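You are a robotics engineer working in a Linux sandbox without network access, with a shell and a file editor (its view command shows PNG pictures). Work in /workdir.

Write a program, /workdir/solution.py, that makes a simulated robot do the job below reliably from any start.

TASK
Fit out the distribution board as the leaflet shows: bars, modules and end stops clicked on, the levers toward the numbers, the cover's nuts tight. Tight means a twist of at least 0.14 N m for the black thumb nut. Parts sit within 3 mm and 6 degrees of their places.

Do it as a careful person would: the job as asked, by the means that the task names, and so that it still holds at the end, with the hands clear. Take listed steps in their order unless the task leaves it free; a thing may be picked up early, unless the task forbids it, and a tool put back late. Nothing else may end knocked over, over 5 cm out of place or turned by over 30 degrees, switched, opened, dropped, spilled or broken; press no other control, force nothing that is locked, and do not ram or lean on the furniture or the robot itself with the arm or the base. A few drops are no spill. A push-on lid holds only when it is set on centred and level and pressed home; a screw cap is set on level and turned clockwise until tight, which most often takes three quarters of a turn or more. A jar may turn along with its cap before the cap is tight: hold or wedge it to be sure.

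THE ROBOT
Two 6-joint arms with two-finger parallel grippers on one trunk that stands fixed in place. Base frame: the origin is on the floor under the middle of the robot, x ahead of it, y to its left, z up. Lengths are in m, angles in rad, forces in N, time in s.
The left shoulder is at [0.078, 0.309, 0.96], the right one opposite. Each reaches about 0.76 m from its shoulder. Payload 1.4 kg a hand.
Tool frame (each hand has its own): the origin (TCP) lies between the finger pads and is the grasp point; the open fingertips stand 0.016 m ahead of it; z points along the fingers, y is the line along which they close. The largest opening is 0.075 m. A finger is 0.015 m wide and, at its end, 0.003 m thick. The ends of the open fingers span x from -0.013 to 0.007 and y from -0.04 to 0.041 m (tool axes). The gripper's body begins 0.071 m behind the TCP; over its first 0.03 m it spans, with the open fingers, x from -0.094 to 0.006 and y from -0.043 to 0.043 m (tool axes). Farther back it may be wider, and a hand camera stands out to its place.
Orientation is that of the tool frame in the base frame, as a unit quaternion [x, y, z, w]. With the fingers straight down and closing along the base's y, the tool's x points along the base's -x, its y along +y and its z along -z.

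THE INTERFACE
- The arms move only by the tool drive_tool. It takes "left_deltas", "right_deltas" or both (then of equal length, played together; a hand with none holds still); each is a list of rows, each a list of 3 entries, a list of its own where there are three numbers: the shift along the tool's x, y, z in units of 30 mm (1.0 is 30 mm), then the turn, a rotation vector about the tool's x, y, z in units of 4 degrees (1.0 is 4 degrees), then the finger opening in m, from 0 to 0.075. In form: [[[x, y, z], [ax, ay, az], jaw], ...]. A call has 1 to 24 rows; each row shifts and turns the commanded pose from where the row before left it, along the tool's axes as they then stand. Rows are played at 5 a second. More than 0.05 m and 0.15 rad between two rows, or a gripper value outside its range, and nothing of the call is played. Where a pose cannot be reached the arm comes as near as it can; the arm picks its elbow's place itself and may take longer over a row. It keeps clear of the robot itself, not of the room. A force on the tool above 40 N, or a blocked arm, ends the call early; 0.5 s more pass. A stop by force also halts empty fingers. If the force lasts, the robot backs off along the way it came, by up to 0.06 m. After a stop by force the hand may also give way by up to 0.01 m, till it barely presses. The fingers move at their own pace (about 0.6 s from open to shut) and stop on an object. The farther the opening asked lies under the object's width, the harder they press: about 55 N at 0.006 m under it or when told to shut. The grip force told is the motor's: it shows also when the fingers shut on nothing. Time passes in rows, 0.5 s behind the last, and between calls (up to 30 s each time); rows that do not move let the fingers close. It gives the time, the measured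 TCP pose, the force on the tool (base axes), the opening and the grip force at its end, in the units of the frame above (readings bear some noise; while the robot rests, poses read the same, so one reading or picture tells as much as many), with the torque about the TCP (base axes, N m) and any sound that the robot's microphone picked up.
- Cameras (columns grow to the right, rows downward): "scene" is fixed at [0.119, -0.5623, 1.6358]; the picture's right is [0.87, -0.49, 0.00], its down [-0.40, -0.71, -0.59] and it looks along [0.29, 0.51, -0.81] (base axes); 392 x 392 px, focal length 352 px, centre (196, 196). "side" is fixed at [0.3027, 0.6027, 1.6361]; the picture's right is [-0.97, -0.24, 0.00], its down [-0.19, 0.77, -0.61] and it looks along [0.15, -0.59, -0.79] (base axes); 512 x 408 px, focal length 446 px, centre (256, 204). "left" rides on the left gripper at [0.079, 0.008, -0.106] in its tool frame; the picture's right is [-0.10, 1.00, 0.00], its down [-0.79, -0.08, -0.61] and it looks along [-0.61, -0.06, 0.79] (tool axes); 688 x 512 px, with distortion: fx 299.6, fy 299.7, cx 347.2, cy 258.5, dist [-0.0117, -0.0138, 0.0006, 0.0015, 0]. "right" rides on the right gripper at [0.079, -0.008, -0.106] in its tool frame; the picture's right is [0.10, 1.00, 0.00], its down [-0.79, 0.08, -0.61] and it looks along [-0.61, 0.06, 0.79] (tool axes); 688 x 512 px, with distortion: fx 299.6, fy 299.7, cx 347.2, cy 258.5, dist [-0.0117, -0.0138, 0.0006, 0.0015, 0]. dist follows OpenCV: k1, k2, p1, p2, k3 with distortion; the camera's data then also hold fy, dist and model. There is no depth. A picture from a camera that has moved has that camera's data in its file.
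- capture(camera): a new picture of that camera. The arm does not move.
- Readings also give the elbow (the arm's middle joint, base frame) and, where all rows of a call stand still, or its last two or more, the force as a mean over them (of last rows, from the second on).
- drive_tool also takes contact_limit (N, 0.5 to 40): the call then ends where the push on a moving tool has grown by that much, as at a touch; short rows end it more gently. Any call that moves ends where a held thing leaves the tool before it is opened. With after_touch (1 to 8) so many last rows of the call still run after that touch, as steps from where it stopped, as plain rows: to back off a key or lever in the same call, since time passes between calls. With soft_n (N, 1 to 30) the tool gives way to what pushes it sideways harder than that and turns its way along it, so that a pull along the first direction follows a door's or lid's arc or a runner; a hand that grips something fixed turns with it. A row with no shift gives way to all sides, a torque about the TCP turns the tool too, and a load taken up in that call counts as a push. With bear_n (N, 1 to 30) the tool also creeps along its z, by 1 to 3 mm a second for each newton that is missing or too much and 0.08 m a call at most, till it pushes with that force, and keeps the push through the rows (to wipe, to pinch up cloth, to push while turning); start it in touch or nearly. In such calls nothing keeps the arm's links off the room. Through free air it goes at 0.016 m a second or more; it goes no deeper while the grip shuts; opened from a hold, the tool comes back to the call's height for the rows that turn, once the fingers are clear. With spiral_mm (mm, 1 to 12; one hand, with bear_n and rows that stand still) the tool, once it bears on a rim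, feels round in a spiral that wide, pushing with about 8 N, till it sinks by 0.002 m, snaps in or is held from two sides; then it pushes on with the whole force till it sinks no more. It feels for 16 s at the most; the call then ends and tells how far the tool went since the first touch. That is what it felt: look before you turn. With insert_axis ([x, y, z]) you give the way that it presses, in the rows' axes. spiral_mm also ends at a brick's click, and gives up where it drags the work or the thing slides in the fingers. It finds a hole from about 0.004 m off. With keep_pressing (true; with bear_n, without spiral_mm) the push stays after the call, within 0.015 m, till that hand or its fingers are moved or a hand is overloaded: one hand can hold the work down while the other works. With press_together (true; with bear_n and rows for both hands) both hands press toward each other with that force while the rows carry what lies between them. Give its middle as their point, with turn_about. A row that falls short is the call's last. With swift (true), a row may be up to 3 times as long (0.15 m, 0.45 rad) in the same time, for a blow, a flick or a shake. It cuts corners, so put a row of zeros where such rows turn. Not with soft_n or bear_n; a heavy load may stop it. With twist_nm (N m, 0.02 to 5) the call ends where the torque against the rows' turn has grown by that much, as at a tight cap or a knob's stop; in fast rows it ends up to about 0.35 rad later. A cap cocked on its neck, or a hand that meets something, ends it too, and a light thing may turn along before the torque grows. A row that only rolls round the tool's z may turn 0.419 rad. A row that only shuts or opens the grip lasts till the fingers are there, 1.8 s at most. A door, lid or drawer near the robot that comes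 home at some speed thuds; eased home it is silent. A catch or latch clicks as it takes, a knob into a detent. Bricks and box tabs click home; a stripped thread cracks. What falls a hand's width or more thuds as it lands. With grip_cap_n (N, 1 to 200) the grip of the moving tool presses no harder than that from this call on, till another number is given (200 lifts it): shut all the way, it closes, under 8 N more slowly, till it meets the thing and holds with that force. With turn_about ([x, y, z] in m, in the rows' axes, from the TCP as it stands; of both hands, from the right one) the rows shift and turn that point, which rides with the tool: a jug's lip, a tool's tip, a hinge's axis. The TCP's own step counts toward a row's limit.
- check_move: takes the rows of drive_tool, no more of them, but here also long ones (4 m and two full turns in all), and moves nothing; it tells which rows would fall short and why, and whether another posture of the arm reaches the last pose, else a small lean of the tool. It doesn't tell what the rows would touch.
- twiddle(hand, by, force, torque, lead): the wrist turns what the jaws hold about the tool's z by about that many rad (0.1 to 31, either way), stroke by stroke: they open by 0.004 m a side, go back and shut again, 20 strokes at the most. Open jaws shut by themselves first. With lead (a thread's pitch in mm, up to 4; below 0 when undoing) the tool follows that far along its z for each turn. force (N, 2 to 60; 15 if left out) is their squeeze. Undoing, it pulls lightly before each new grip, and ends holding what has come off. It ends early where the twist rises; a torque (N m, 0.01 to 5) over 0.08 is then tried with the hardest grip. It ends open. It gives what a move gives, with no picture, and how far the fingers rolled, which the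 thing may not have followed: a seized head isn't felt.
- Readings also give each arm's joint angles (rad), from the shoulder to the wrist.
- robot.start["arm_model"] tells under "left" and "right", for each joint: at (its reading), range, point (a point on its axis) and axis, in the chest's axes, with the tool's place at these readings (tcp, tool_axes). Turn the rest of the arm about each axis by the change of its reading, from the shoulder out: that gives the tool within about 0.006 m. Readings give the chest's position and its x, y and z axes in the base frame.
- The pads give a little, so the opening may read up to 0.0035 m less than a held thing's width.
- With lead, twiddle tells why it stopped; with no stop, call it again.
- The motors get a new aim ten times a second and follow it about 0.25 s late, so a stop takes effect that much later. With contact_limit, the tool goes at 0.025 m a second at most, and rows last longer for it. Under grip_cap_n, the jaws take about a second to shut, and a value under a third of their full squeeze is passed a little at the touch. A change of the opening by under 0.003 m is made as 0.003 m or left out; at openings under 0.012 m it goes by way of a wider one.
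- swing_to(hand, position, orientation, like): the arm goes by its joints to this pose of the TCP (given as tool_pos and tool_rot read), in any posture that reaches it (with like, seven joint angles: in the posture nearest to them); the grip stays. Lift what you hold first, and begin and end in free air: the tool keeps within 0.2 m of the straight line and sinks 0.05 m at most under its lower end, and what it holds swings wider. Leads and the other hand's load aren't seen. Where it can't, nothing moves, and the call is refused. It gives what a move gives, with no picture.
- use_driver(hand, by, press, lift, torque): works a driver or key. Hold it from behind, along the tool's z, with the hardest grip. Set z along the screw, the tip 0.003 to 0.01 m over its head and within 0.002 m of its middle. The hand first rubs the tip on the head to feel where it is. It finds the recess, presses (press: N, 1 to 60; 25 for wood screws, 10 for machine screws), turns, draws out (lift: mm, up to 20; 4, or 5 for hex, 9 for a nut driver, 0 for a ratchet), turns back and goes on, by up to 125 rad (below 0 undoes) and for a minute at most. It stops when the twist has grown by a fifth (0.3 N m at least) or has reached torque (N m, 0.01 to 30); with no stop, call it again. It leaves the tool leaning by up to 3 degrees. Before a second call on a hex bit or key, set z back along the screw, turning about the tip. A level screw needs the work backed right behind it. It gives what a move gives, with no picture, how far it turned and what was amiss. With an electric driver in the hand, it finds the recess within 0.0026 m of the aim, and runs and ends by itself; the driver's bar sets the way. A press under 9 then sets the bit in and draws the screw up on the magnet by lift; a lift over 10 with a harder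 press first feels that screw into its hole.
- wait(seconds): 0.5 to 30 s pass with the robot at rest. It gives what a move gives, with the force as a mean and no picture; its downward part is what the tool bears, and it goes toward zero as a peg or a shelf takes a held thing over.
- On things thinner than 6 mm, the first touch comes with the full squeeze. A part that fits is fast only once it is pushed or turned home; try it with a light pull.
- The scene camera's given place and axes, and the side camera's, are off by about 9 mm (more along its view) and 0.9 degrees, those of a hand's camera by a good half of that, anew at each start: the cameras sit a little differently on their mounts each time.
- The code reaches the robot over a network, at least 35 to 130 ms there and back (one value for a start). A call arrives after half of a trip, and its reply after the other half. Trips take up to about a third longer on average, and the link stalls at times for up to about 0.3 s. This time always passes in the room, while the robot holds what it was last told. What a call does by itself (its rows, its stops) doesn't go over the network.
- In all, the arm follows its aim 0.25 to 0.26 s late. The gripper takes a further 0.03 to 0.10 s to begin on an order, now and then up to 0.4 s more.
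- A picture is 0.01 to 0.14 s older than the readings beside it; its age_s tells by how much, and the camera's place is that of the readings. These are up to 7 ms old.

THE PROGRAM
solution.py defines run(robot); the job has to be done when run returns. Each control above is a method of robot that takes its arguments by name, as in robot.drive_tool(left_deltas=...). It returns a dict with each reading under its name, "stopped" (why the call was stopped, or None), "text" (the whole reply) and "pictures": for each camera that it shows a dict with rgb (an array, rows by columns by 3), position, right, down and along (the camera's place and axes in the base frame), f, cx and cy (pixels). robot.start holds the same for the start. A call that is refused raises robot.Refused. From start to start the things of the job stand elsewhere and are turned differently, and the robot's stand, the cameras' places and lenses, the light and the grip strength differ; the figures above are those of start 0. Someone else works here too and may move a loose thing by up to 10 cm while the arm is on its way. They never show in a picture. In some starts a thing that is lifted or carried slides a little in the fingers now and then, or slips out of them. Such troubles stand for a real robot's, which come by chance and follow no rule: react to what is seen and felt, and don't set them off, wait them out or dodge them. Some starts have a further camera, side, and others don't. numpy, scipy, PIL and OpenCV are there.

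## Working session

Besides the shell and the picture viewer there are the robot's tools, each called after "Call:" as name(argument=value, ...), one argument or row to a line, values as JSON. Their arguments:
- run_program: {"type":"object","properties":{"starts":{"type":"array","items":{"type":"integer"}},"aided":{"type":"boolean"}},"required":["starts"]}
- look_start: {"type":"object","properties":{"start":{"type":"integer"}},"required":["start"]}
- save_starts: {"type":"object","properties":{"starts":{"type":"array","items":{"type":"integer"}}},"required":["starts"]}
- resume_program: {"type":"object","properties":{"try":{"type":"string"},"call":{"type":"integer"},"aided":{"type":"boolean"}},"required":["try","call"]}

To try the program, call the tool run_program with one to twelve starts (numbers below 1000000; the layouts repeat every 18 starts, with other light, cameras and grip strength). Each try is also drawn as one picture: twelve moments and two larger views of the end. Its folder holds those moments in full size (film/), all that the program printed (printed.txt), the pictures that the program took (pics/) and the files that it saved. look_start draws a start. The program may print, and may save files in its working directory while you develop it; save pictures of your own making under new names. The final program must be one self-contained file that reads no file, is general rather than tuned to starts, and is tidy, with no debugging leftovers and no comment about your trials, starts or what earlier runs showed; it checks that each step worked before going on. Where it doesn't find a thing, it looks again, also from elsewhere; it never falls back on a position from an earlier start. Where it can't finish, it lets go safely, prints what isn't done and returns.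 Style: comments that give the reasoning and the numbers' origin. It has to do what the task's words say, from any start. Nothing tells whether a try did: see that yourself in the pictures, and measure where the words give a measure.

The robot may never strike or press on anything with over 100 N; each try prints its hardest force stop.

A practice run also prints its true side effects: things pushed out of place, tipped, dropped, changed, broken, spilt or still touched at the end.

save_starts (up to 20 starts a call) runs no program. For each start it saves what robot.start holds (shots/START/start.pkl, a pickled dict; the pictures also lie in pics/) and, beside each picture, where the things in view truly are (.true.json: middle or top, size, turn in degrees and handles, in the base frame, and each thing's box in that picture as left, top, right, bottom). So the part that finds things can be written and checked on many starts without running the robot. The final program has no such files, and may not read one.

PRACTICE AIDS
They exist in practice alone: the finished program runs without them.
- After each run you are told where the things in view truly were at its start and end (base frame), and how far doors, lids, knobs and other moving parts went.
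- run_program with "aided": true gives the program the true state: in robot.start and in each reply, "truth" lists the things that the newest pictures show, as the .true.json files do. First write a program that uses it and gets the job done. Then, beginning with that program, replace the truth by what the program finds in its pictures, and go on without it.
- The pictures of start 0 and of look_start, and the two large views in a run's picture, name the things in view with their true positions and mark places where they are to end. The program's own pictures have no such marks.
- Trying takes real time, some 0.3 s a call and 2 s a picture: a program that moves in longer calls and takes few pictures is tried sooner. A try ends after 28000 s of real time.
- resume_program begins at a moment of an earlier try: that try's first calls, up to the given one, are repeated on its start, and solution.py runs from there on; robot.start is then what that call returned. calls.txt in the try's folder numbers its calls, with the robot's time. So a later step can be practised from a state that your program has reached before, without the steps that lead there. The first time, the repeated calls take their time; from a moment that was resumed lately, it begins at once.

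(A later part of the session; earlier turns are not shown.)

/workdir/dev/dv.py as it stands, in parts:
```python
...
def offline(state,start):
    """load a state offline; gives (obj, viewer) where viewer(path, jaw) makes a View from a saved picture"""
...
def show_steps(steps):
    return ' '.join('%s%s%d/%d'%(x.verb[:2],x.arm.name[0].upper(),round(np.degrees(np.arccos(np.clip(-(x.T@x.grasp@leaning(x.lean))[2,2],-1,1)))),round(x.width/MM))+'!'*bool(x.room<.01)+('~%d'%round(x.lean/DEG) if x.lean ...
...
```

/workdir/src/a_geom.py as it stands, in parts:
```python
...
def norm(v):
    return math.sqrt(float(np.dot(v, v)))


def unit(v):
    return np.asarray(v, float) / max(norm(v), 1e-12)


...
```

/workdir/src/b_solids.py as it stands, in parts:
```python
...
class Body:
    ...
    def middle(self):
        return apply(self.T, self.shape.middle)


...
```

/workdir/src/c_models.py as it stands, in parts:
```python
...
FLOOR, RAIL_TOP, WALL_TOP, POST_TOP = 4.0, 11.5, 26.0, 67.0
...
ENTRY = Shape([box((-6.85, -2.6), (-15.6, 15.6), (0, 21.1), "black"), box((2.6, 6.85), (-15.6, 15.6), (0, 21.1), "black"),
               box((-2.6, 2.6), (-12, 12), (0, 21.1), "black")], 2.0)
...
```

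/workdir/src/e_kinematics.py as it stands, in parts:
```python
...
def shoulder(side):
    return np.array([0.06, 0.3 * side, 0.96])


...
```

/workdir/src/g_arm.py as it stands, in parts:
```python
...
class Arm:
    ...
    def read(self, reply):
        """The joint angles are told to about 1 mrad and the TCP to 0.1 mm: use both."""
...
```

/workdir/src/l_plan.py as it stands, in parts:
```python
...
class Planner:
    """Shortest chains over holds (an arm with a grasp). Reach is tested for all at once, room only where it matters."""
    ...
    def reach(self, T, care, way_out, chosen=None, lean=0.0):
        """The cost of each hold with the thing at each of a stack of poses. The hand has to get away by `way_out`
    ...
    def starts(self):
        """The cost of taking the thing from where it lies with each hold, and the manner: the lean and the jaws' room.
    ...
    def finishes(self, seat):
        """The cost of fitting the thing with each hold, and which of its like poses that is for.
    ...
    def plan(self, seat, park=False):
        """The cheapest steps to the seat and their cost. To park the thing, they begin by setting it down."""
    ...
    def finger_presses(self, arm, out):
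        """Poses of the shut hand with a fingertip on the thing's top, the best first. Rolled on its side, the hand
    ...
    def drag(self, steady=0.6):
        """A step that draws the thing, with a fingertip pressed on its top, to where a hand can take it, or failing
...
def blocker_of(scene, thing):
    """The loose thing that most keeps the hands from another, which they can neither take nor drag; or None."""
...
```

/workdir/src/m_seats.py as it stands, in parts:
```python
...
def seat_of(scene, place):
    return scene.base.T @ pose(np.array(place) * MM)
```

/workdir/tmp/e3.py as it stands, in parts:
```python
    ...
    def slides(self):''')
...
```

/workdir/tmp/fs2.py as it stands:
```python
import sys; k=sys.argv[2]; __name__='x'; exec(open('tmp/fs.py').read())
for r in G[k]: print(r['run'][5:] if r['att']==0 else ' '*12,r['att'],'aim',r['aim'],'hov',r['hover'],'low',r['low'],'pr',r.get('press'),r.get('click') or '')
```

```bash
cd /workdir && ls runs/050_start113/a4[4-9]*.state runs/050_start113/a5[0-2]*.state | tr '\n' ' '; cat tmp/d5.py | head -30; cat > tmp/e2.py <<'E'
exec(open('dev/head.txt').read()); exec(open('tmp/d5.py').read().split('if __name__')[0])
ns=sorted(int(os.path.basename(p)[1:-6]) for p in glob.glob('runs/050_start113/a*.state'))
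n=[n for n in ns if n>460][0]; print(n)
sc,viewer=offline('runs/050_start113/a%d.state'%n,113)
t=[t for t in sc.things if t.kind.name=='cable entry' and not t.fitted][0]; print(t.middle(),t.T[:3,:3],t.flat)
P=Planner(sc,t); st=P.starts()[0]; print('starts',np.isfinite(st).sum(),'reach',np.isfinite(P.reach(t.T[None],0.3,0.04)).sum())
print('slides',len(P.slides()),'drag',P.drag(),P.drag(0),'blocker',blocker_of(sc,t))
arm=sc.arms[1]; out=(t.middle()-shoulder(-1))*(1,1,0); print(norm(out),'presses',len(P.finger_presses(arm,unit(out))))
print(show_steps(P.plan(seat_of(sc,(-78,-60,FLOOR)))[0]), np.isfinite(P.finishes(seat_of(sc,(-78,-60,FLOOR)))[0]).sum())
for g in np.nonzero(np.isfinite(st))[0]: print(g,st[g],P.G[g%P.count][:3,2],P.width[g%P.count])
print(ENTRY.low,ENTRY.high)
E
python tmp/e2.py; cat src/k_grasps.py; sed -n 76,90p src/c_models.py
```

```text
runs/050_start113/a443.state runs/050_start113/a453.state runs/050_start113/a478.state runs/050_start113/a497.state runs/050_start113/a50.state runs/050_start113/a516.state exec(open('dev/head.txt').read())
def draw(sc,extra=(),name='tmp/a.png'):
    im=np.full((900,1500,3),230,'u1')
    def px(p): return (int(750-p[1]*1200),int(1000-p[0]*1200))
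    for b in sc.others(None):
        cv2.polylines(im,[np.array([px(p) for p in footprint(b)])],True,(0,0,0),1)
        if hasattr(b,'kind'): cv2.putText(im,b.kind.name[:9],px(b.middle()),0,0.4,(200,0,0))
    for b in extra: cv2.polylines(im,[np.array([px(p) for p in footprint(b)])],True,(0,0,255),1)
    for s in (1,-1): cv2.circle(im,px(shoulder(s)),int(.56*1200),(0,160,0))
    cv2.imwrite(name,im)
if __name__=='__main__':
  for a in ('a176','a207'):
    sc,_=offline(f'runs/041_start5/{a}.state',5); t=[t for t in sc.things if t.kind.name=='cable entry' and not t.fitted][0]; P=Planner(sc,t)
    print(t.T.round(3),t.flat,t.middle()); print(np.isfinite(P.starts()[0]).sum(),len(P.slides()),np.array(P.slides()).round(3)[:40].T); d=P.drag(); print(d and (d.T[:3,3]-t.T[:3,3])); b=blocker_of(sc,t); print(b and b.kind.name)
    draw(sc,hand_at(-1,t.T@d.grasp,0)+[Body(t.shape,d.T)] if d else [],f'tmp/{a}.png')
  cv2.imwrite('tmp/a.png',np.hstack([cv2.imread(f'tmp/{a}.png')[100:800,700:] for a in ('a176','a207')]))
478
[ 0.657 -0.346  0.756] [[ 0.992 -0.    -0.125]
 [-0.125  0.    -0.992]
 [ 0.     1.     0.   ]] True
starts 2 reach 35
slides 109 drag None Step(verb='drag', arm=<lib.Arm object at 0x7f8b13701810>, T=array([[ 0.992, -0.   , -0.125,  0.562],
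       [-0.125,  0.   , -0.992, -0.362],
       [ 0.   ,  1.   ,  0.   ,  0.756],
       [ 0.   ,  0.   ,  0.   ,  1.   ]]), grasp=array([[-0.048,  0.939,  0.342, -0.003],
       [ 0.   ,  0.342, -0.94 ,  0.029],
       [-0.999, -0.045, -0.016,  0.011],
       [ 0.   ,  0.   ,  0.   ,  1.   ]]), width=0.0, room=0.0, lean=0.0) blocker <lib.Thing object at 0x7f8b1373a210>
0.5987436385811634 presses 111
 64
825 0.8743903920371634 [ 0.5   -0.866  0.   ] 0.022
827 0.8804071955746011 [ 0.5   -0.866  0.   ] 0.022
[-0.007 -0.016  0.   ] [0.007 0.016 0.021]


# ---------------------------------------------------------------------------
# Ways to hold each kind of thing
# ---------------------------------------------------------------------------
def grips_of(kind, from_below):
    """Pairs of faces to grip: the axis across them, their distance, and where the pads may go, with a cost (mm)."""
    half = kind.shape.high[1] / MM
    if kind.shape.high[2] > 0.065:  # a module: by its nose, by a shoulder, or by its flanks
        offsets = (-3, 0, 3) if half < 10 else (-9, 0, 9)
        return [(X, 45, [((0, y, 58), abs(y) * 0.01) for y in offsets]),
                (Z, 46, [((x, y, 23), 0.3) for x in (-36, 36) for y in offsets[::2]]),
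                (Y, 2 * half, [((x, 0, z), 0.2) for x, z in ((0, 55), (-28, 33), (28, 33))])]
    if kind.shape is STOP:
        return [(X, 48, [((0, y, z), y * y * 0.01) for y in (-5, -3, 0, 3, 5) for z in (22, 30)]),
                (Z, 35, [((0, y, 22.5), 0.2 + y * y * 0.01) for y in (-5, -3, 3, 5)]), (Y, 10, [((0, 0, 28), 0.1)])]
    if kind.shape is ENTRY:
        return [(X, 14, [((0, y, 14), abs(y) * 0.02) for y in (-7, 0, 7)]),
                (Y, 32, [((x, 0, 14), 0.3 + abs(x) * 0.02) for x in (-3, 0, 3)]), (Z, 22, [((x, 0, 11), 0.3) for x in (-3, 3)])]
    if kind.shape is NUT:
        places = [((0, 0, 10), 0.0), ((0, 0, 5) if from_below else (0, 0, 11.5), 0.1)]
        return [(rz(a * DEG) @ X, 22, places) for a in range(0, 180, 15)]
    if kind.shape is BUSBAR:
        return [(X, 6, [((0, y, 18), abs(y) * 0.01) for y in (-40, 0, 40)]),
                (Y, 17.6, [((x, y, z), 0.4 + abs(y) * 0.01) for x in (-5, 5) for y in (-40, 0, 40) for z in (19.5, 21.5)]),
                (Z, 20.4, [((x, y, 10.2), 0.4) for x in (-5, 5) for y in (-40, -35, 0, 35, 40)]),
                (Z, 12.4, [((x, y, 6.2), 0.5) for x in (-5, 5) for y in (-58, -22, -18, 18, 22, 58)])]
    if kind.shape is COVER:
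        return [(X, 6.2, [((x, y, z), abs(y) * 0.02 + (z - 53) * 0.05) for x in (-56.3, 56.3) for y in (-15, 0, 15) for z in (53, 56)])]
    return [(X, 12, [((0, y, z), abs(y) * 0.01 + (z - 11) * 0.03) for y in (-24, -12, 0, 12, 24) for z in (11, 14)]),
            (Z, 22, [((x, y, 11), 0.1) for x in (-3, 3) for y in (-30, 0, 30)])]


class Grasps:
    """All grasps of a kind, as poses of the tool in the thing's frame: the hand swivels about the jaws' axis."""

    known = {}

    def __init__(self, kind, from_below):
        found, thing = [], [Body(kind.shape, np.eye(4))]
        for axis, width, places in grips_of(kind, from_below):
            first = -Z if abs(axis[2]) < 0.5 else -Y
            for angle in np.arange(-170, 181, 10) * DEG:
                along = rot(axis * angle) @ first
                for place, cost in places if along[2] < 0.5 or from_below else ():
                    for y in (axis, -axis):
                        T = pose(np.array(place) * MM, frame(y, along)) @ pose(-PAD)
                        if clearance(hand_at(1, T, (width + 5) * MM), thing, 3 * MM) > 1.5 * MM:
                            found.append((T, width * MM, cost))
        self.T, self.width, self.cost = map(np.array, zip(*found))

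    @classmethod
    def of(cls, kind, from_below):
        key = tuple(kind.shape.high[:2]) + (kind.shape.high[2] > 0.065, from_below)
        if key not in cls.known:
            cls.known[key] = cls(kind, from_below)
        return cls.known[key]
ENTRY = Shape([box((-6.85, -2.6), (-15.6, 15.6), (0, 21.1), "black"), box((2.6, 6.85), (-15.6, 15.6), (0, 21.1), "black"),
               box((-2.6, 2.6), (-12, 12), (0, 21.1), "black")], 2.0)
NUT = Shape([rod(0, 0, 11, (4, 13.8), "charcoal", 20), rod(0, 0, 6, (0, 4), "charcoal"),
             rod(0, 0, 3.2, (13.79, 13.82), "hole", 10, True)], 2.0)
REST = Shape([box((s * 1.7, s * 11), (-65, 65), (0, 12), "stand") for s in (1, -1)])
PLATFORM = Shape([box((0, 185), (-600, 600), (700, 865), "unknown")], 8)  # under the arms, in the base frame, with a margin


# A finger in slices: z, its back and front in x, and its thickness (tool frame, from its outline in the hand's camera).
FINGER_SLICES = ((16.5, -5, 6, 2.5), (7, -14.2, 7, 3.6), (-3, -21.4, 6.5, 5.6), (-15, -28, 7.2, 7.8),
                 (-29, -36.7, 7, 14.2), (-45, -50, 7, 21))


def make_finger(s, paint, pad=0.0):
    rings = [[(x, s * y, z + pad) for x in (back - pad, front + pad) for y in (0.45 - pad, 0.45 + thick + pad)]
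```

```bash
cd /workdir && f(){ grep -v -E '^  [a-z]+ [a-z ]*\[|anchor|STATE|^SURVEY' | cut -c1-150; }; awk '/t=1172 call 781/{f=1} f' runs/050_start116/log.txt | f | grep -v -E 'settle|hover' | head -44; echo '### 111'; python tmp/fs2.py 050 'cable entry' | head -20;  python tmp/fs2.py 050 'bar' | head -30
```

```text
PLAN red breaker fiR43/45 1.3 t=1172 call 781 cpu 242
   held red breaker edges 0.74/0 colours 0.87 shown 1.00 [-0.3 -0.4  0.3][-0.5  0.6 -0.1] wide 0.74 [-0.3 -0.5  0.3][-0.7  0.6 -0.2]
   [look 783 right]
   * alike red breaker 1.65 yel 1.56 yel 1.46 blu 1.49 blu 1.44 red 1.51 gre 1.49 gre 1.44
   held red breaker edges 0.71/0 colours 0.88 shown 1.00 [-0.2 -0.3  0.2][-0.3  0.5  0. ] wide 0.72 [-0.3 -0.5  0.3][-0.8  0.6 -0.3]
   [look 788 right]
   lowered off [ 4.1 -0.7  4.3] turn [ 0.  -0.1 -0.5] F [-7.4 -3.1  3.4] w 44.1 [ 0.491 -0.07   0.79 ] aim [0. 0.]
   pressed off [ 7.  -2.2  4.4] turn [ 0.5  1.  -0.9] F [-5.7 -1.   1.5] w 44.1 [ 0.493 -0.068  0.789] False
   lowered off [6.4 0.8 4.8] turn [ 0.  -0.5 -0.6] F [ 1.3 -1.5  3.6] w 44.1 [ 0.492 -0.068  0.79 ] aim [-0.   0.5]
   pressed off [ 9.  -1.6  4.5] turn [ 0.2  0.7 -1.1] F [-9.3 -0.9  1.6] w 44.1 [ 0.494 -0.068  0.789] False
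   held red breaker edges 0.66/0 colours 0.87 shown 1.00 [-0.1 -0.1  0.1][-0.3  0.5 -0. ] wide 0.57 [ 0.1  0.2 -0.1][-0.7  1.5 -0.8]
   [look 803 right]
   lowered off [-0.6  0.7  0.8] turn [-0.1  0.7 -0.6] F [-4.4 -2.2  4. ] w 44.1 [ 0.486 -0.068  0.786] aim [-0.   0.2]
   pressed off [ 0.8 -1.4  1. ] turn [-0.1  2.2 -0.9] F [-2.  -0.5  5. ] w 44.1 [ 0.487 -0.067  0.786] False
   * gripped anew off [-1.8 -1.1 -0.3] turn [ 0.2  4.1 -0.8] F [-8.3 -1.5  1.4] w 44.1 [ 0.489 -0.067  0.788] False
   lowered off [ 6.8 -0.2  1.4] turn [-0.1 -0.9 -0.4] F [ 0.3 -1.3  3.5] w 44.1 [ 0.495 -0.069  0.79 ] aim [ 0.3 -0.5]
   pressed off [ 8.1 -1.1  1.1] turn [ 0.3  0.6 -0.7] F [1.3 0.5 1.4] w 44.1 [ 0.496 -0.067  0.789] False
red breaker: the red breaker has slipped from the right hand
PLAN red breaker piR21/45 fiR20/45 3.7 t=1257 call 849 cpu 304
   [look 851 right]
   locate red breaker edges 0.87/150 colours 0.83 shown 0.82 [-0.409 -0.249  0.36 ] [-0.123  0.557 -0.127]
   [look 856 right]
   locate red breaker edges 0.90/133 colours 0.84 shown 0.71 [ 0.439 -0.209 -0.744] [-0.223 -0.167  0.176]
red breaker: the fingers do not get round the red breaker
PLAN red breaker piL29/18 ofL57/18 taR78/45 fiR50/45 5.1 t=1323 call 878 cpu 365
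   [look 880 left]
   locate red breaker edges 0.39/138 colours 0.83 shown 0.97 [ 0.275 -0.327  3.581] [ 3.217  4.147 -0.708]
   [look 885 left]
   locate red breaker edges 0.36/101 colours 0.79 shown 0.96 [-0.463  0.592 -0.68 ] [ 0.559 -0.577 -0.269]
   closed 7.0 on 17.6 miss [ 0.763 -0.573  0.775]
red breaker: the jaws have missed the red breaker
PLAN red breaker piR37/18~-5 ofR60/18 taL66/45 seL40/45 piR40/45 fiR40/45 5.8 t=1366 call 888 cpu 369
   [look 891 right]
   locate red breaker edges 0.43/155 colours 0.80 shown 0.99 [-0.922 -6.713 -0.961] [17.001  1.313 -0.255]
PLAN red breaker piL46/18 ofL50/18 taR80/45 seR0/45 piR40/45 fiR40/45 5.9 t=1376 call 891 cpu 372
   [look 894 left]
   locate red breaker edges 0.28/115 colours 0.74 shown 0.97 [ 1.617 -1.474 -2.26 ] [2.488 3.847 0.479]
   locate red breaker edges 0.34/152 colours 0.79 shown 1.00 [ 7.454  4.089 -3.079] [ -3.999 -22.096   2.481]
red breaker: the red breaker is not where it was
   reconsidered red breaker green breaker 1.1168466006035345
PLAN red breaker piR10/45 seR10/45 piR40/45 fiR40/45 2.9 t=1413 call 914 cpu 432
   [look 916 right]
   locate red breaker edges 0.62/250 colours 0.44 shown 1.00 [ 1.223  1.203 -0.56 ] [-0.065 -0.064  0.123]
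   [look 918 right]
### 111
050_start110 0 aim [0. 0.] hov [ 0.   0.7 24.5] low [-0.4  0.4 -0.7] pr [-0.1 -0.1  0.2] 
050_start110 0 aim [0. 0.] hov [-0.2  0.4 25.3] low [-0.8  0.  -0.2] pr [-1.5  0.6  0.2] 
050_start111 0 aim [0. 0.] hov [-0.2  0.3 24.6] low [ 1.1 -0.2 19.2] pr None 
             1 aim [-0.2  0.5] hov [ 2.6 -2.  28.8] low [ 2.  -1.3 21.1] pr None 
             2 aim [-0.5 -1. ] hov [-0.1 -0.3 24. ] low [ 2.6 -1.2 21.3] pr None 
             3 aim [-0.5 -0.7] hov [-0.2 -0.4 24.6] low [ 0.3 -0.2 18.4] pr None 
             4 aim [-0.5 -1.5] hov [-0.8 -0.9 25.8] low [ 1.7 -3.  20.5] pr None 
             5 aim [-0.5 -1.5] hov [-0.4 -1.4 24.9] low [ 0.4 -2.9 20.3] pr None 
             6 aim [-0.8 -1.2] hov [-0.8 -1.2 26.1] low [ 0.3 -2.2 19.9] pr None 
             7 aim [-1.  -0.7] hov [ 0.5 -2.1 26.8] low [-0.6 -1.2 19.1] pr None 
             8 aim [-0.5  1. ] hov [-0.8  0.7 24.8] low [ 0.3 -1.8 19.4] pr None 
             9 aim [-0.5  1. ] hov [-0.7  1.4 24.9] low [ 1.9 -2.5 20.2] pr None 
             10 aim [-0.5  1. ] hov [-0.7  1.  24.8] low [ 2.6 -3.9 20.1] pr None 
             11 aim [-0.5  1. ] hov [ 1.4 -0.1 27.6] low [ 3.7 -4.4 20.1] pr None 
050_start111 0 aim [0. 0.] hov [-0.2 -0.4 25.2] low [ 0.5 -1.7 19.9] pr None 
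             1 aim [0.  0.5] hov [ 0.5 -0.6 26.4] low [ 1.4 -2.4 21. ] pr None 
             2 aim [-0.2  0. ] hov [ 0.2 -1.2 27. ] low [ 0.8 -2.6 20.6] pr None 
             3 aim [-0.3 -0.2] hov [ 3.  -2.1 28.1] low [-0.  -1.  18.4] pr None 
             4 aim [0.  0.5] hov [ 1.1  0.3 25.7] low [ 0.   1.  -0.7] pr [0.7 1.2 0.6] 
050_start111 0 aim [0. 0.] hov [ 0.   0.3 25.9] low [0.  0.6 0.2] pr [-0.   0.6  0.4] 
050_start110 0 aim [0. 0.] hov [-0.8 -0.4  8.9] low [ 0.  -0.4  1.4] pr [-0.5 -1.2  0.2] True
050_start110 0 aim [0. 0.] hov [0.5 0.7 9.5] low [4.3 0.6 5.3] pr [ 5.1 -0.6  4.9] 
             1 aim [-0.   0.2] hov [0.1 0.4 5.8] low [0.1 0.4 0.6] pr [-0.   0.1 -1.2] True
050_start111 0 aim [0. 0.] hov [ 1.6  0.  10.8] low [ 1.6 -0.4  5.8] pr [ 1.3 -0.5  5.5] 
             1 aim [-0.5  0. ] hov [ 1.1 -0.3  8.9] low [1.7 0.5 5.3] pr [1.4 0.8 5.3] 
             2 aim [-0.5 -0.7] hov [ 0.1 -1.4  8.4] low [ 0.5 -0.4  4.4] pr [0.1 0.1 4.6] 
             3 aim [-0.5  1.5] hov [-0.4  1.6  7.8] low [1.6 1.5 3.9] pr [1.4 0.6 4. ] 
             4 aim [-0.7  1.5] hov [-0.1  1.6  7. ] low [0.4 1.6 5.5] pr [-0.1  0.7  4.7] 
             5 aim [-0.3 -1.7] hov [ 0.6 -2.4  8.1] low [ 0.8 -0.7  5. ] pr [-0.4 -1.3  2.9] 
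             6 aim [-0.3 -2. ] hov [ 2.6 -4.1 11. ] low [ 2.8 -2.7  5.2] pr [ 0.3 -4.1  0.6] 
             7 aim [-0.3 -2. ] hov [ 0.9 -1.6  8.5] low [ 2.2 -1.9  5. ] pr [ 0.  -2.6  2.3] 
             8 aim [-0.5 -2. ] hov [ 1.1 -2.1  9. ] low [ 1.  -1.1  4.2] pr [ 0.9 -3.5  2. ] 
             9 aim [-1.2  0.3] hov [ 0.  -0.4  7.7] low [1.3 0.1 4.9] pr [-0.  -2.3  1.4] 
050_start111 0 aim [0. 0.] hov [ 0.8  0.4 10.1] low [0.9 1.2 4.5] pr [ 1.3 -0.8 -0.3] True
050_start111 0 aim [0. 0.] hov [ 0.7 -0.6  7.4] low [ 1.8 -1.   3.3] pr [ 0.1 -0.1  0.1] 
050_start111 0 aim [0. 0.] hov [ 0.9 -0.5  8. ] low [2.3 0.4 3.4] pr [ 1.5 -0.4  1.7] True
050_start112 0 aim [0. 0.] hov [ 0.2 -0.3  6.5] low [ 0.7 -0.6  1. ] pr [ 1.1 -2.2 -0.4] True
050_start112 0 aim [0. 0.] hov [-2.5 -1.3 12. ] low [-2.6 -1.   9.9] pr [-2.7 -1.1 10. ] 
             1 aim [0. 0.] hov [-0.6  0.2 10.5] low [-1.5 -0.4  9.6] pr [-1.4 -0.   9.9] 
             2 aim [0.3 0.2] hov [ 0.9 -0.   9.6] low [ 1.  -0.4  7.5] pr [ 1.3 -0.2  8.1] 
             3 aim [0.  1.5] hov [0.8 0.4 8.9] low [1.  0.3 7.3] pr [1.  0.4 8.1] 
             4 aim [-0.2  1.8] hov [0.5 1.1 9.6] low [0.7 0.8 8.5] pr [ 1.3 -0.5  8. ] 
             5 aim [-0.2  2. ] hov [0.9 3.2 8.6] low [0.1 2.8 4. ] pr [0.4 4.5 2.9] True
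050_start113 0 aim [0. 0.] hov [-0.1 -0.4 10.8] low [-0.3  0.2  4.2] pr [-1.6  0.5  2.1] True
050_start113 0 aim [0. 0.] hov [ 0.1 -0.3  8.8] low [0.  0.1 2.1] pr [-0.6  0.2  0.2] True
050_start114 0 aim [0. 0.] hov [ 0.8  0.2 11. ] low [-0.1  1.3  3.3] pr [-0.3 -0.7  0.3] True
050_start114 0 aim [0. 0.] hov [ 2.2 -1.9  8.3] low [ 3.  -2.9  6.6] pr [ 2.  -2.2  6.1] 
             1 aim [-0.   0.7] hov [ 1.6 -0.5 11.5] low [0.2 0.3 4.6] pr [-0.2  2.1  0.8] True
050_start115 0 aim [0. 0.] hov [-0.4 -0.7  9.1] low [0.4 1.2 4.9] pr [0.4 2.  2.5] True
050_start115 0 aim [0. 0.] hov [ 1.3  0.  11. ] low [0.7 0.1 9.5] pr [-0.7 -0.7  9.3] 
```

```bash
cd /workdir; ls; wc -l src/*.py; ls backup; ls runs | tail -30
```

```text
backup
dev
lst.py
lst2.py
pics
runs
shots
solution.py
src
start0
tmp
up.py
   110 src/a_geom.py
   144 src/b_solids.py
   116 src/c_models.py
   310 src/d_vision.py
    91 src/e_kinematics.py
   113 src/f_calibration.py
   247 src/g_arm.py
   184 src/h_things.py
   320 src/i_scene.py
    72 src/j_routes.py
    57 src/k_grasps.py
   367 src/l_plan.py
    13 src/m_seats.py
   415 src/n_actions.py
   183 src/o_job.py
  2742 total
src_01
src_02
src_03
src_04
src_05
src_06
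041_start5
041_start6
041_start8
041_start9
042_start0
043_start3
044_start3
045_start3
046_start3
047_start100
047_start101
047_start102
047_start103
047_start104
047_start105
047_start106
047_start107
047_start108
047_start109
049_start103
050_start110
050_start111
050_start112
050_start113
050_start114
050_start115
050_start116
050_start117
050_start118
050_start119
```

```bash
cd /workdir; cat src/n_actions.py
```

```text
# ---------------------------------------------------------------------------
# Taking, moving and setting down
# ---------------------------------------------------------------------------
HOME = np.array([-0.5, 0.1, 1.68, 1.35, 1.58, -0.3])  # beside the table, out of the other arm's way
SQUEEZE = 10 * MM  # the jaws are told so much under a thing's width; from 6 mm on that gives the full grip


def look(scene, arm):
    """A new picture, which corrects the arm's calibration and tells how its load sits."""
    view = scene.view(arm)
    found = scene.anchor(view)
    if DEBUG: print('   anchor %.2f/%d' % (found.score, found.count), found.twist[:3] / MM, found.twist[3:] / DEG)
    if arm.held:
        scene.locate_held(view)
    if DEBUG: debug_picture(scene, view)
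    return view


def obstacles_for(scene, arm):
    return scene.others(arm.held) + arm.other.bodies()


def travel(scene, arm, T):
    if arm.adrift:
        arm.regain_track()
    arm.follow(route(arm, T, obstacles_for(scene, arm)))


def hover(scene, arm, T):
    """Go to where the hand is just clear above the pose T, and look."""
    go_home(scene, arm.other)
    travel(scene, arm, above(arm, T, obstacles_for(scene, arm)))
    return look(scene, arm)


def go_home(scene, arm):
    if norm(arm.q - HOME) > 0.15:
        travel(scene, arm, scene.calibration.tool(arm.side, HOME))


def rise(scene, arm):
    """Go straight up until hand and load are clear."""
    arm.follow(arm.line(above(arm, arm.tool(), obstacles_for(scene, arm)), 8 * MM))


def descend(arm, T, careful=False):
    """Come straight down to a pose, after moving over it."""
    over = raised(arm, T, max(0.0, apply(arm.tool(), PAD)[2] - apply(T, PAD)[2]))
    if careful:
        arm.settle(over, 0.8 * MM, tries=3)
    arm.follow(arm.line(over, 8 * MM) * (not careful) + arm.line(T, 8 * MM, over), free=False)


def differ(A, B, shift, turn):
    """Whether two poses are more than so many mm or degrees apart."""
    way = twist_between(A, B)
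    return norm(way[:3]) > shift * MM or norm(way[3:]) > turn * DEG


def find_again(scene, view, thing, doubt=3.0):
    """Measure a thing from close by. Gives whether it is still near enough to where the plan had it."""
    before = thing.T
    if colour_match(view, thing, scene.others(thing))[1] < 0.2:  # it is hidden from here
        return True
    if scene.locate(view, thing, doubt, 1.3 * doubt) < (0.9 if doubt > 2 else 0.45) and scene.locate(view, thing, 10, 15) < 1.25:
        scene.forget(thing)
        raise Trouble("the %s is not where it was" % thing.kind.name)
    return not differ(before, thing.T, 6, 7)


def grip(arm, thing, step):
    """Shut the jaws. Gives whether they hold something of the right width; the pads give by up to 3.5 mm."""
    arm.set_jaw(max(0.0, step.width - SQUEEZE))
    if DEBUG: print('   closed %.1f on %.1f' % (arm.width / MM, step.width / MM), 'miss', (inv(thing.T @ step.grasp @ leaning(step.lean)) @ arm.tool())[:3, 3] / MM)
    if not -4 * MM < arm.width - step.width < 3 * MM:
        arm.set_jaw(step.width + step.room)
        return False
    # The flat jaws have turned the thing square to them and pushed it to their middle.
    held = inv(arm.tool()) @ thing.T
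    across, pads = held[:3, :3] @ step.grasp[:3, 1], apply(held @ step.grasp, PAD)
    turn = unit(cross(across, Y)) * math.acos(min(1.0, across[1]))
    arm.held, arm.grip = thing, twisted(held, np.concatenate([-pads[1] * Y, turn]), pads)
    arm.first_grip, arm.grip_doubt = arm.grip, 2.5 if step.lean else 0.8 if thing.flat else 1.5
    arm.holding, arm.closed, thing.flat = step.width, arm.width, False
    return True


def let_go(arm, room):
    arm.held = None
    arm.set_jaw(arm.holding + room)


def pick(scene, thing, step, *_):
    arm, grasp = step.arm, step.grasp @ leaning(step.lean)
    arm.jaw = min(step.width + step.room, WIDE_OPEN)
    if not find_again(scene, hover(scene, arm, thing.T @ grasp), thing):
        return
    descend(arm, thing.T @ grasp, step.room < AMPLE_ROOM or step.lean or not thing.flat)
    if not find_again(scene, look(scene, arm), thing, 1.5):
        rise(scene, arm)
        return
    T = thing.T @ grasp
    arm.settle(T, 1.2 * MM, tries=5, height=0.7)
    miss = apply(arm.tool(), PAD) - apply(T, PAD)
    if miss[2] > 4.5 * MM or norm(miss) > 7 * MM:
        raise Trouble("the fingers do not get round the %s" % thing.kind.name)
    # For a flat thing the fingertips are let rest on the table, so that they get all of its height.
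    if height_of(hand_at(arm.side, T, arm.jaw)) < 2.5 * MM:
        arm.follow([arm.motors(shifted(T, -1.5 * MM * Z))], free=False)
    if not grip(arm, thing, step):
        raise Trouble("the jaws have missed the %s" % thing.kind.name)
    rise(scene, arm)
    look(scene, arm)


def set_down(scene, thing, step, *_):
    arm = step.arm
    hover(scene, arm, step.T @ inv(arm.grip))
    T = step.T @ inv(arm.grip)
    descend(arm, shifted(T, (lacking_height(hand_at(arm.side, T, arm.width)) - 2.5 * MM) * Z))
    if thing.middle()[2] - apply(step.T, thing.shape.middle)[2] > MOST_DROP + 6 * MM:
        raise Trouble("the %s does not get down to the table" % thing.kind.name)
    let_go(arm, step.room)
    thing.T, thing.flat = step.T, True
    rise(scene, arm)
    find_again(scene, look(scene, arm), thing)


def lay_down(scene, thing, step):
    set_down(scene, thing, step)
    scene.forget(thing)


def hand_over(scene, thing, offer, take, *_):
    giver, taker = offer.arm, take.arm
    go_home(scene, taker)
    travel(scene, giver, offer.T @ offer.grasp)
    look(scene, giver)
    if differ(inv(offer.grasp), giver.grip, 4, 6):
        return
    taker.jaw = min(take.width + take.room, WIDE_OPEN)
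    travel(scene, taker, thing.T @ take.grasp @ pose(-0.04 * Z))
    # The two arms' calibrations may disagree by some millimetres, so the taker goes by its own pictures.
    for back, doubt in ((0.018, 4.0), (0.0, 1.5)):
        view = look(scene, taker)
        if scene.locate(view, thing, doubt, 0.6 * doubt) < 1.0 and back:
            scene.locate_offered(view)
            if differ(inv(offer.grasp), giver.grip, 6, 6):
                return
        T = thing.T @ take.grasp
        start = T @ pose(apply(inv(T), taker.tool()[:3, 3])[2] * Z)
        taker.follow(taker.line(start, 8 * MM) + taker.line(T @ pose(-back * Z), 8 * MM, start))
    taker.settle(T, 1.2 * MM, tries=3, height=1.0)
    taken = grip(taker, thing, take)
    leaver = giver if taken else taker
    if taken:
        let_go(giver, offer.room)
    leaver.follow(leaver.line(leaver.tool() @ pose(-0.04 * Z), 10 * MM))
    go_home(scene, leaver)
    if not taken:
        raise Trouble("the %s hand has missed the %s" % (taker.name, thing.kind.name))
    look(scene, taker)


def drag(scene, thing, step, *_):
    """Draw a thing along with a fingertip pressed on it: rubber holds better on the thing than that does on wood."""
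    arm, shift = step.arm, step.T[:3, 3] - thing.T[:3, 3]
    arm.jaw = 0.0
    if not find_again(scene, hover(scene, arm, thing.T @ step.grasp), thing):
        return
    T = thing.T @ step.grasp
    descend(arm, T, True)
    force = 6 * (0.4 * unit(shift) - Z)
    path = arm.line(shifted(T, 1.1 * shift), 6 * MM, T)  # the thing lags by about a tenth
    commands = arm.lead([arm.q] * 2 + path + path[-1:] * 2)
    play({arm: [q + share * arm.push(q, force, FINGERTIP) for q, share in zip(commands, [0.5] + [1] * (len(path) + 1) + [0.5, 0])]})
    thing.T = step.T
    rise(scene, arm)
    view = look(scene, arm)
    scene.locate(view, thing, 10, 15)
    find_again(scene, view, thing)


# ---------------------------------------------------------------------------
# Fitting
# ---------------------------------------------------------------------------
# How far over its seat a part first meets its counterpart and how far down it is led before it is pressed (mm), how
# hard it is pressed (N), and whether it clicks. The rail's clips take at about 14 N, those of the bars at about 21 N.
Fitting = namedtuple("Fitting", "depth lowest force clicks")
ASIDE = 4 * MM  # so far from its neighbour a part comes down, to be led against that only just over the rail
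LEAN = 3.5  # N, against that neighbour


def fitting_of(thing):
    others = {ENTRY: Fitting(22, -2, 8, False), BUSBAR: Fitting(7.4, -2, 12, False), COVER: Fitting(14, -2, 8, False),
              NUT: Fitting(4, 1.5, 5, False)}
    return Fitting(5.5, -2, 24, True) if is_bar(thing) else others.get(thing.shape, Fitting(5, -2, 22, True))


def free_side(scene, seat):
    """The direction along the rail from the part next to a seat to that seat; zero if it has no neighbour."""
    ways = [seat[:3, 3] - other.T[:3, 3] for other in scene.things if other.fitted]
    return next((unit(way) for way in ways if abs(way[2]) < 1 * MM and norm(way) < 0.04), np.zeros(3))


def press(arm, force, point, lean=np.zeros(3)):
    """Push down with a point of the tool and ease off again. A lean to the side comes first, while there is little friction."""
    shares = [(0.05, 1), (0.1, 1)] * bool(lean.any()) + [(0.2, 1), (0.4, 1), (0.6, 1), (0.8, 1)] + [(1, 1)] * 3 + [(0.6, 0.6), (0.3, 0.3), (0.1, 0)]
    more = np.array([arm.push(arm.q, -force * Z, point), arm.push(arm.q, lean, point)])
    arm.lag.fade(len(shares), 0)
    try:
        play({arm: [arm.q + share @ more for share in shares]})
    except Trouble:  # the joints' friction adds to the force reading and may set off the robot's stop
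        if arm.has_lost():
            raise


def grip_anew(arm, shift):
    """Let a part that is down on the rail stand up by itself, and take it again with the hand shifted."""
    thing = arm.held
    let_go(arm, TIGHT_ROOM)
    arm.settle(shifted(arm.tool(), shift), 1 * MM, tries=3)
    arm.set_jaw(max(0.0, arm.holding - SQUEEZE))
    arm.held, arm.grip, arm.grip_doubt = thing, inv(arm.tool()) @ thing.T, 2.5
    arm.first_grip = arm.grip


def press_home(scene, arm, thing):
    """Press on the top of a part that lies in its seat with the shut fingertips, until it clicks."""
    arm.set_jaw(0.0)
    T = shifted(arm.tool(), apply(thing.T, thing.shape.high[2] * Z) - apply(arm.tool(), FINGERTIP))
    descend(arm, shifted(T, 5 * MM * Z), True)
    arm.settle(shifted(T, 5 * MM * Z), 1 * MM, FINGERTIP, 4)
    arm.follow(arm.line(shifted(T, -2 * MM * Z), 4 * MM), free=False)
    for force in (24, 28):
        if not arm.clicked:
            press(arm, force, FINGERTIP)
    rise(scene, arm)


class Search:
    """Where the way in may truly lie, as chances on a grid round the seat (mm). The camera tells distances worst, so
    the doubt is longest along its view. Each try that fails rules out its surroundings."""

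    CELL, CATCH = 0.25, 1.2  # the parts find their way from so far off

    def __init__(self, ray):
        self.places = np.moveaxis(np.mgrid[-24:25, -24:25], 0, -1) * self.CELL
        level = unit(ray[:2])
        along, across = self.places @ level, self.places @ (level[1], -level[0])
        self.chance = np.exp(-0.5 * ((along / (0.8 + 1.2 * norm(unit(ray)[:2]))) ** 2 + across ** 2))
        self.heights, self.felt = along * ray[2] / max(norm(ray[:2]), 0.5 * abs(ray[2])), []

    def aim(self):
        chance = self.chance
        if self.felt:  # a part that meets the rim early is farther from the camera than it seemed
            chance = chance * np.exp(-0.5 * ((self.heights - np.median(self.felt)) / 1.2) ** 2)
        best = cv2.GaussianBlur(chance, (0, 0), 0.8 / self.CELL).argmax()
        return np.append(self.places.reshape(-1, 2)[best], 0) * MM

    def tried(self, place, early):
        self.chance *= 1 - 0.8 * np.exp(-(np.linalg.norm(self.places - place, axis=2) / self.CATCH) ** 4)
        self.felt += [early] if -1.5 < early < 4 else []


def fit_in(scene, thing, step, *_):
    arm, seat, how, free = step.arm, step.T, fitting_of(thing), free_side(scene, step.T)

    def tool_at(offset, height):
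        return shifted(seat, offset + height * MM * Z) @ inv(arm.grip)

    def miss():
        return (thing.T[:3, 3] - seat[:3, 3]) / MM

    # What has clicked on cannot be taken off again, so this is the time to make sure of its colour and its way round.
    if scene.reconsider([hover(scene, arm, tool_at(ASIDE * free, 0))], thing, 0.15):
        arm.grip = arm.first_grip = inv(arm.tool()) @ thing.T
        return
    if differ(inv(step.grasp), arm.grip, 2.5, 4):
        return
    descend(arm, tool_at(ASIDE * free, how.depth + 5), True)
    search, down, arm.clicked = Search(thing.middle() - (arm.tool() @ arm.mount)[:3, 3]), 2.0, False
    for attempt in range(12):
        if attempt % (2 if how.clicks else 3) == 0:
            look(scene, arm)
            if differ(inv(step.grasp), arm.grip, 4, 8):
                rise(scene, arm)
                return
        aim, foot = search.aim(), arm.grip[:3, 3]
        over = tool_at(aim + 0.25 * ASIDE * free, how.depth + 3)
        if arm.settle(over, (0.9 if how.clicks else 0.6) * MM, foot, 4) > 5 * MM:
            raise Trouble("something is in the way of the %s" % thing.kind.name)
        if DEBUG: print('   hover', where(arm, seat))
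        # A part on the rail is led against its neighbour and leant on that while it is pressed: that is its place.
        arm.follow(arm.line(tool_at(aim - 0.6 * ASIDE * free, how.lowest), 4 * MM, over), free=False)
        if DEBUG: print('   lowered', where(arm, seat), 'aim', (seat[:3, :3].T @ aim / MM)[:2].round(1))
        search.tried(miss()[:2], miss()[2] - how.depth)
        if how.clicks or miss()[2] < 7:
            press(arm, how.force, foot, -LEAN * free)
            if DEBUG: print('   pressed', where(arm, seat), arm.clicked)
            if free.any() and not arm.clicked and miss()[2] < down and attempt:
                # It may sit askew in the hand, or the fingertips may touch its neighbour before it does.
                grip_anew(arm, 2.5 * MM * free)
                press(arm, how.force, arm.grip[:3, 3], -LEAN * free)
                if DEBUG: print('   * gripped anew', where(arm, seat), arm.clicked)
            if arm.clicked or (is_bar(thing) or not how.clicks) and miss()[2] < down and norm(miss()[:2]) < 4:
                break
            down = np.clip(miss()[2] - how.depth + 2, down, 4)  # the rim tells how far off the heights are
        arm.follow(arm.line(over, 6 * MM))
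    else:
        raise Trouble("the %s does not go in" % thing.kind.name)
    if thing.shape is NUT:
        catch_thread(arm, thing)
    let_go(arm, TIGHT_ROOM)
    thing.T = seat = pose(seat[:3, 3], rz(heading(seat)))
    rise(scene, arm)
    score = scene.locate(look(scene, arm), thing, 2, 2)
    if DEBUG: print('   rests', (inv(seat) @ thing.T)[:3, 3] / MM, rotvec((inv(seat) @ thing.T)[:3, :3]) / DEG, '%.2f' % score)
    seen = score > 0.9 and not differ(seat, thing.T, 3, 180 if thing.shape is NUT else 6)
    if is_bar(thing) and seen and not arm.clicked:  # it may be down on its pegs and still click only once it is let go
        press_home(scene, arm, Body(thing.shape, seat))
        if DEBUG: print('   * pressed home', arm.clicked)
    # A click says that a part is home. The others have to be seen there.
    if arm.clicked if how.clicks else seen:
        thing.T, thing.fitted = seat, True


ACTIONS = {"pick": pick, "set down": set_down, "lay down": lay_down, "offer": hand_over, "drag": drag, "fit": fit_in}


# ---------------------------------------------------------------------------
# Tightening the nuts. An upright hand hardly reaches the studs, so the hand
# may be tilted and then circles the nut.
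# ---------------------------------------------------------------------------
NUT_WIDTH, NUT_ROOM = 22 * MM, 10 * MM
TURN_STEP = 7.2 * DEG
NUT_GRIP = 55  # N; the pads then slip round the nut at about 0.5 N m, which spares the thread
TIGHT = 0.22  # N m; a margin on the 0.14 asked for


def catch_thread(arm, nut):
    """Turn a nut a little before it is let go, so that the fingers cannot lift it off again."""
    tools = [twisted(arm.tool(), np.concatenate([np.zeros(3), -k * TURN_STEP * Z]), nut.middle()) for k in range(1, 4)]
    with contextlib.suppress(Trouble):
        arm.follow([arm.motors(T) for T in tools], free=False)


def best_stroke(scene, nut, doubt):
    """An arm and its poses, in the nut's frame, for a long clockwise stroke with the hand as upright as it can be."""
    angles, options, obstacles = -np.arange(round(2 * math.pi / TURN_STEP)) * TURN_STEP, [], scene.others(nut)
    for tilt in np.arange(-50, 51, 10) * DEG:
        # A corner of a tilted fingertip comes lower, so such a hand grips higher.
        grasps = poses((10 + 2 * abs(tilt)) * MM * Z, turns(2, angles) @ ry(tilt) @ DOWN) @ pose(MM * X - PAD)
        tools = shifted(nut.T, (seat_of(scene, (0, 0, POST_TOP + 3))[2, 3] - nut.T[2, 3]) * Z) @ grasps
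        for arm in scene.arms:
            room = arm.calibration.rough_motors(arm.side, tools)[1]
            good = [free > 0.15 and clearance(hand_at(arm.side, T, NUT_WIDTH + NUT_ROOM), obstacles, 2 * MM) > 1.5 * MM
                    for T, free in zip(tools, room)]
            for first, count in itertools.product(range(len(angles)), range(5, 24, 2)):
                part = np.arange(first, first + count + 1) % len(angles)
                if all(good[k] for k in part):
                    cost = 13 / count + abs(tilt) + 6 * max(0, 0.45 - room[part].min()) ** 2 + doubt * np.random.random()
                    options.append((cost, arm, grasps[part]))
    if not options:
        raise Trouble("no hand can turn the nut")
    return min(options, key=lambda entry: entry[0])[1:]


def turn_once(arm, nut, stroke):
    """Grip the nut, turn it and let go. Gives whether it resisted, and how far it was turned."""
    path = [arm.motors(nut.T @ grasp) for grasp in stroke]
    if arm.settle(nut.T @ stroke[0], 1.5 * MM, tries=4, height=0.7) > 4 * MM:
        raise Trouble("the fingers do not get round the nut")
    try:
        arm.set_jaw(NUT_WIDTH - SQUEEZE, grip_cap_n=NUT_GRIP)
        if abs(arm.width - NUT_WIDTH) > 4 * MM:
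            raise Trouble("the jaws have missed the nut")
        stopped = arm.follow(path[1:], free=False, twist_nm=TIGHT)["stopped"]
        reached = np.linalg.norm(path - arm.q, axis=1).argmin()
        if DEBUG: print('   * twist %.2f' % (arm.torque + cross(arm.tool()[:3, 3] - nut.middle(), arm.force))[2], reached, 'z %.2f' % ((nut.T[2, 3] - TABLE_Z) / MM - 70), 'hand', apply(inv(nut.T) @ arm.tool(), PAD) / MM, arm.force, 'w %.1f' % (arm.width / MM), truth_of(arm, nut, 'nut'))
    finally:
        arm.set_jaw(NUT_WIDTH + NUT_ROOM, grip_cap_n=200)
    if arm.adrift:
        arm.regain_track()
    arm.follow(path[:max(reached, 1)][::-1])
    return "torque" in (stopped or ""), reached * TURN_STEP


def tighten(scene, nut, doubt):
    """Turn a nut down stroke by stroke until it stands firm."""
    arm, stroke = best_stroke(scene, nut, doubt)
    if DEBUG: print('PLAN stroke', arm.name, (len(stroke) - 1) * 7.2, 'tilt %.0f' % (math.acos(-stroke[0][2, 2]) / DEG))
    down = seat_of(scene, (0, 0, POST_TOP + 3))[2, 3]
    arm.jaw = NUT_WIDTH + NUT_ROOM
    hover(scene, arm, nut.T @ stroke[0])
    descend(arm, nut.T @ stroke[0], True)
    firm, strokes_left = 0, 2 * math.pi * (THREAD / PITCH + 3) / (TURN_STEP * (len(stroke) - 1))
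    # Friction in the joints can pass for resistance once, so it has to be felt again, and more often while the count
    # of turns says that the nut is not yet down.
    while firm < (2 if nut.T[2, 3] < down + 0.3 * MM else 4):
        if strokes_left < 0:
            raise Trouble("the nut does not get tight")
        resisted, angle = turn_once(arm, nut, stroke)
        firm, strokes_left = (firm + 1) * resisted, strokes_left - 1
        nut.T = shifted(nut.T, -min(angle / (2 * math.pi) * PITCH * MM, nut.T[2, 3] - down) * Z)
    rise(scene, arm)
    seen = Thing(nut.kind, shifted(nut.T, (down - nut.T[2, 3]) * Z))
    found = fit(look(scene, arm), [seen], scene.others(nut), TABLE, seen.middle(), spread((0.7, 0.7, 3), 0.5))
    if DEBUG: print('   * nut ends', found.twist[:3] / MM, '%.2f' % found.score)
    if found.twist[2] > 3 * MM:  # one picture tells its height to about 1.5 mm
        nut.T = shifted(seen.T, found.twist[2] * Z)
        raise Trouble("the nut is not down on the cover")
    nut.T = seen.T
```

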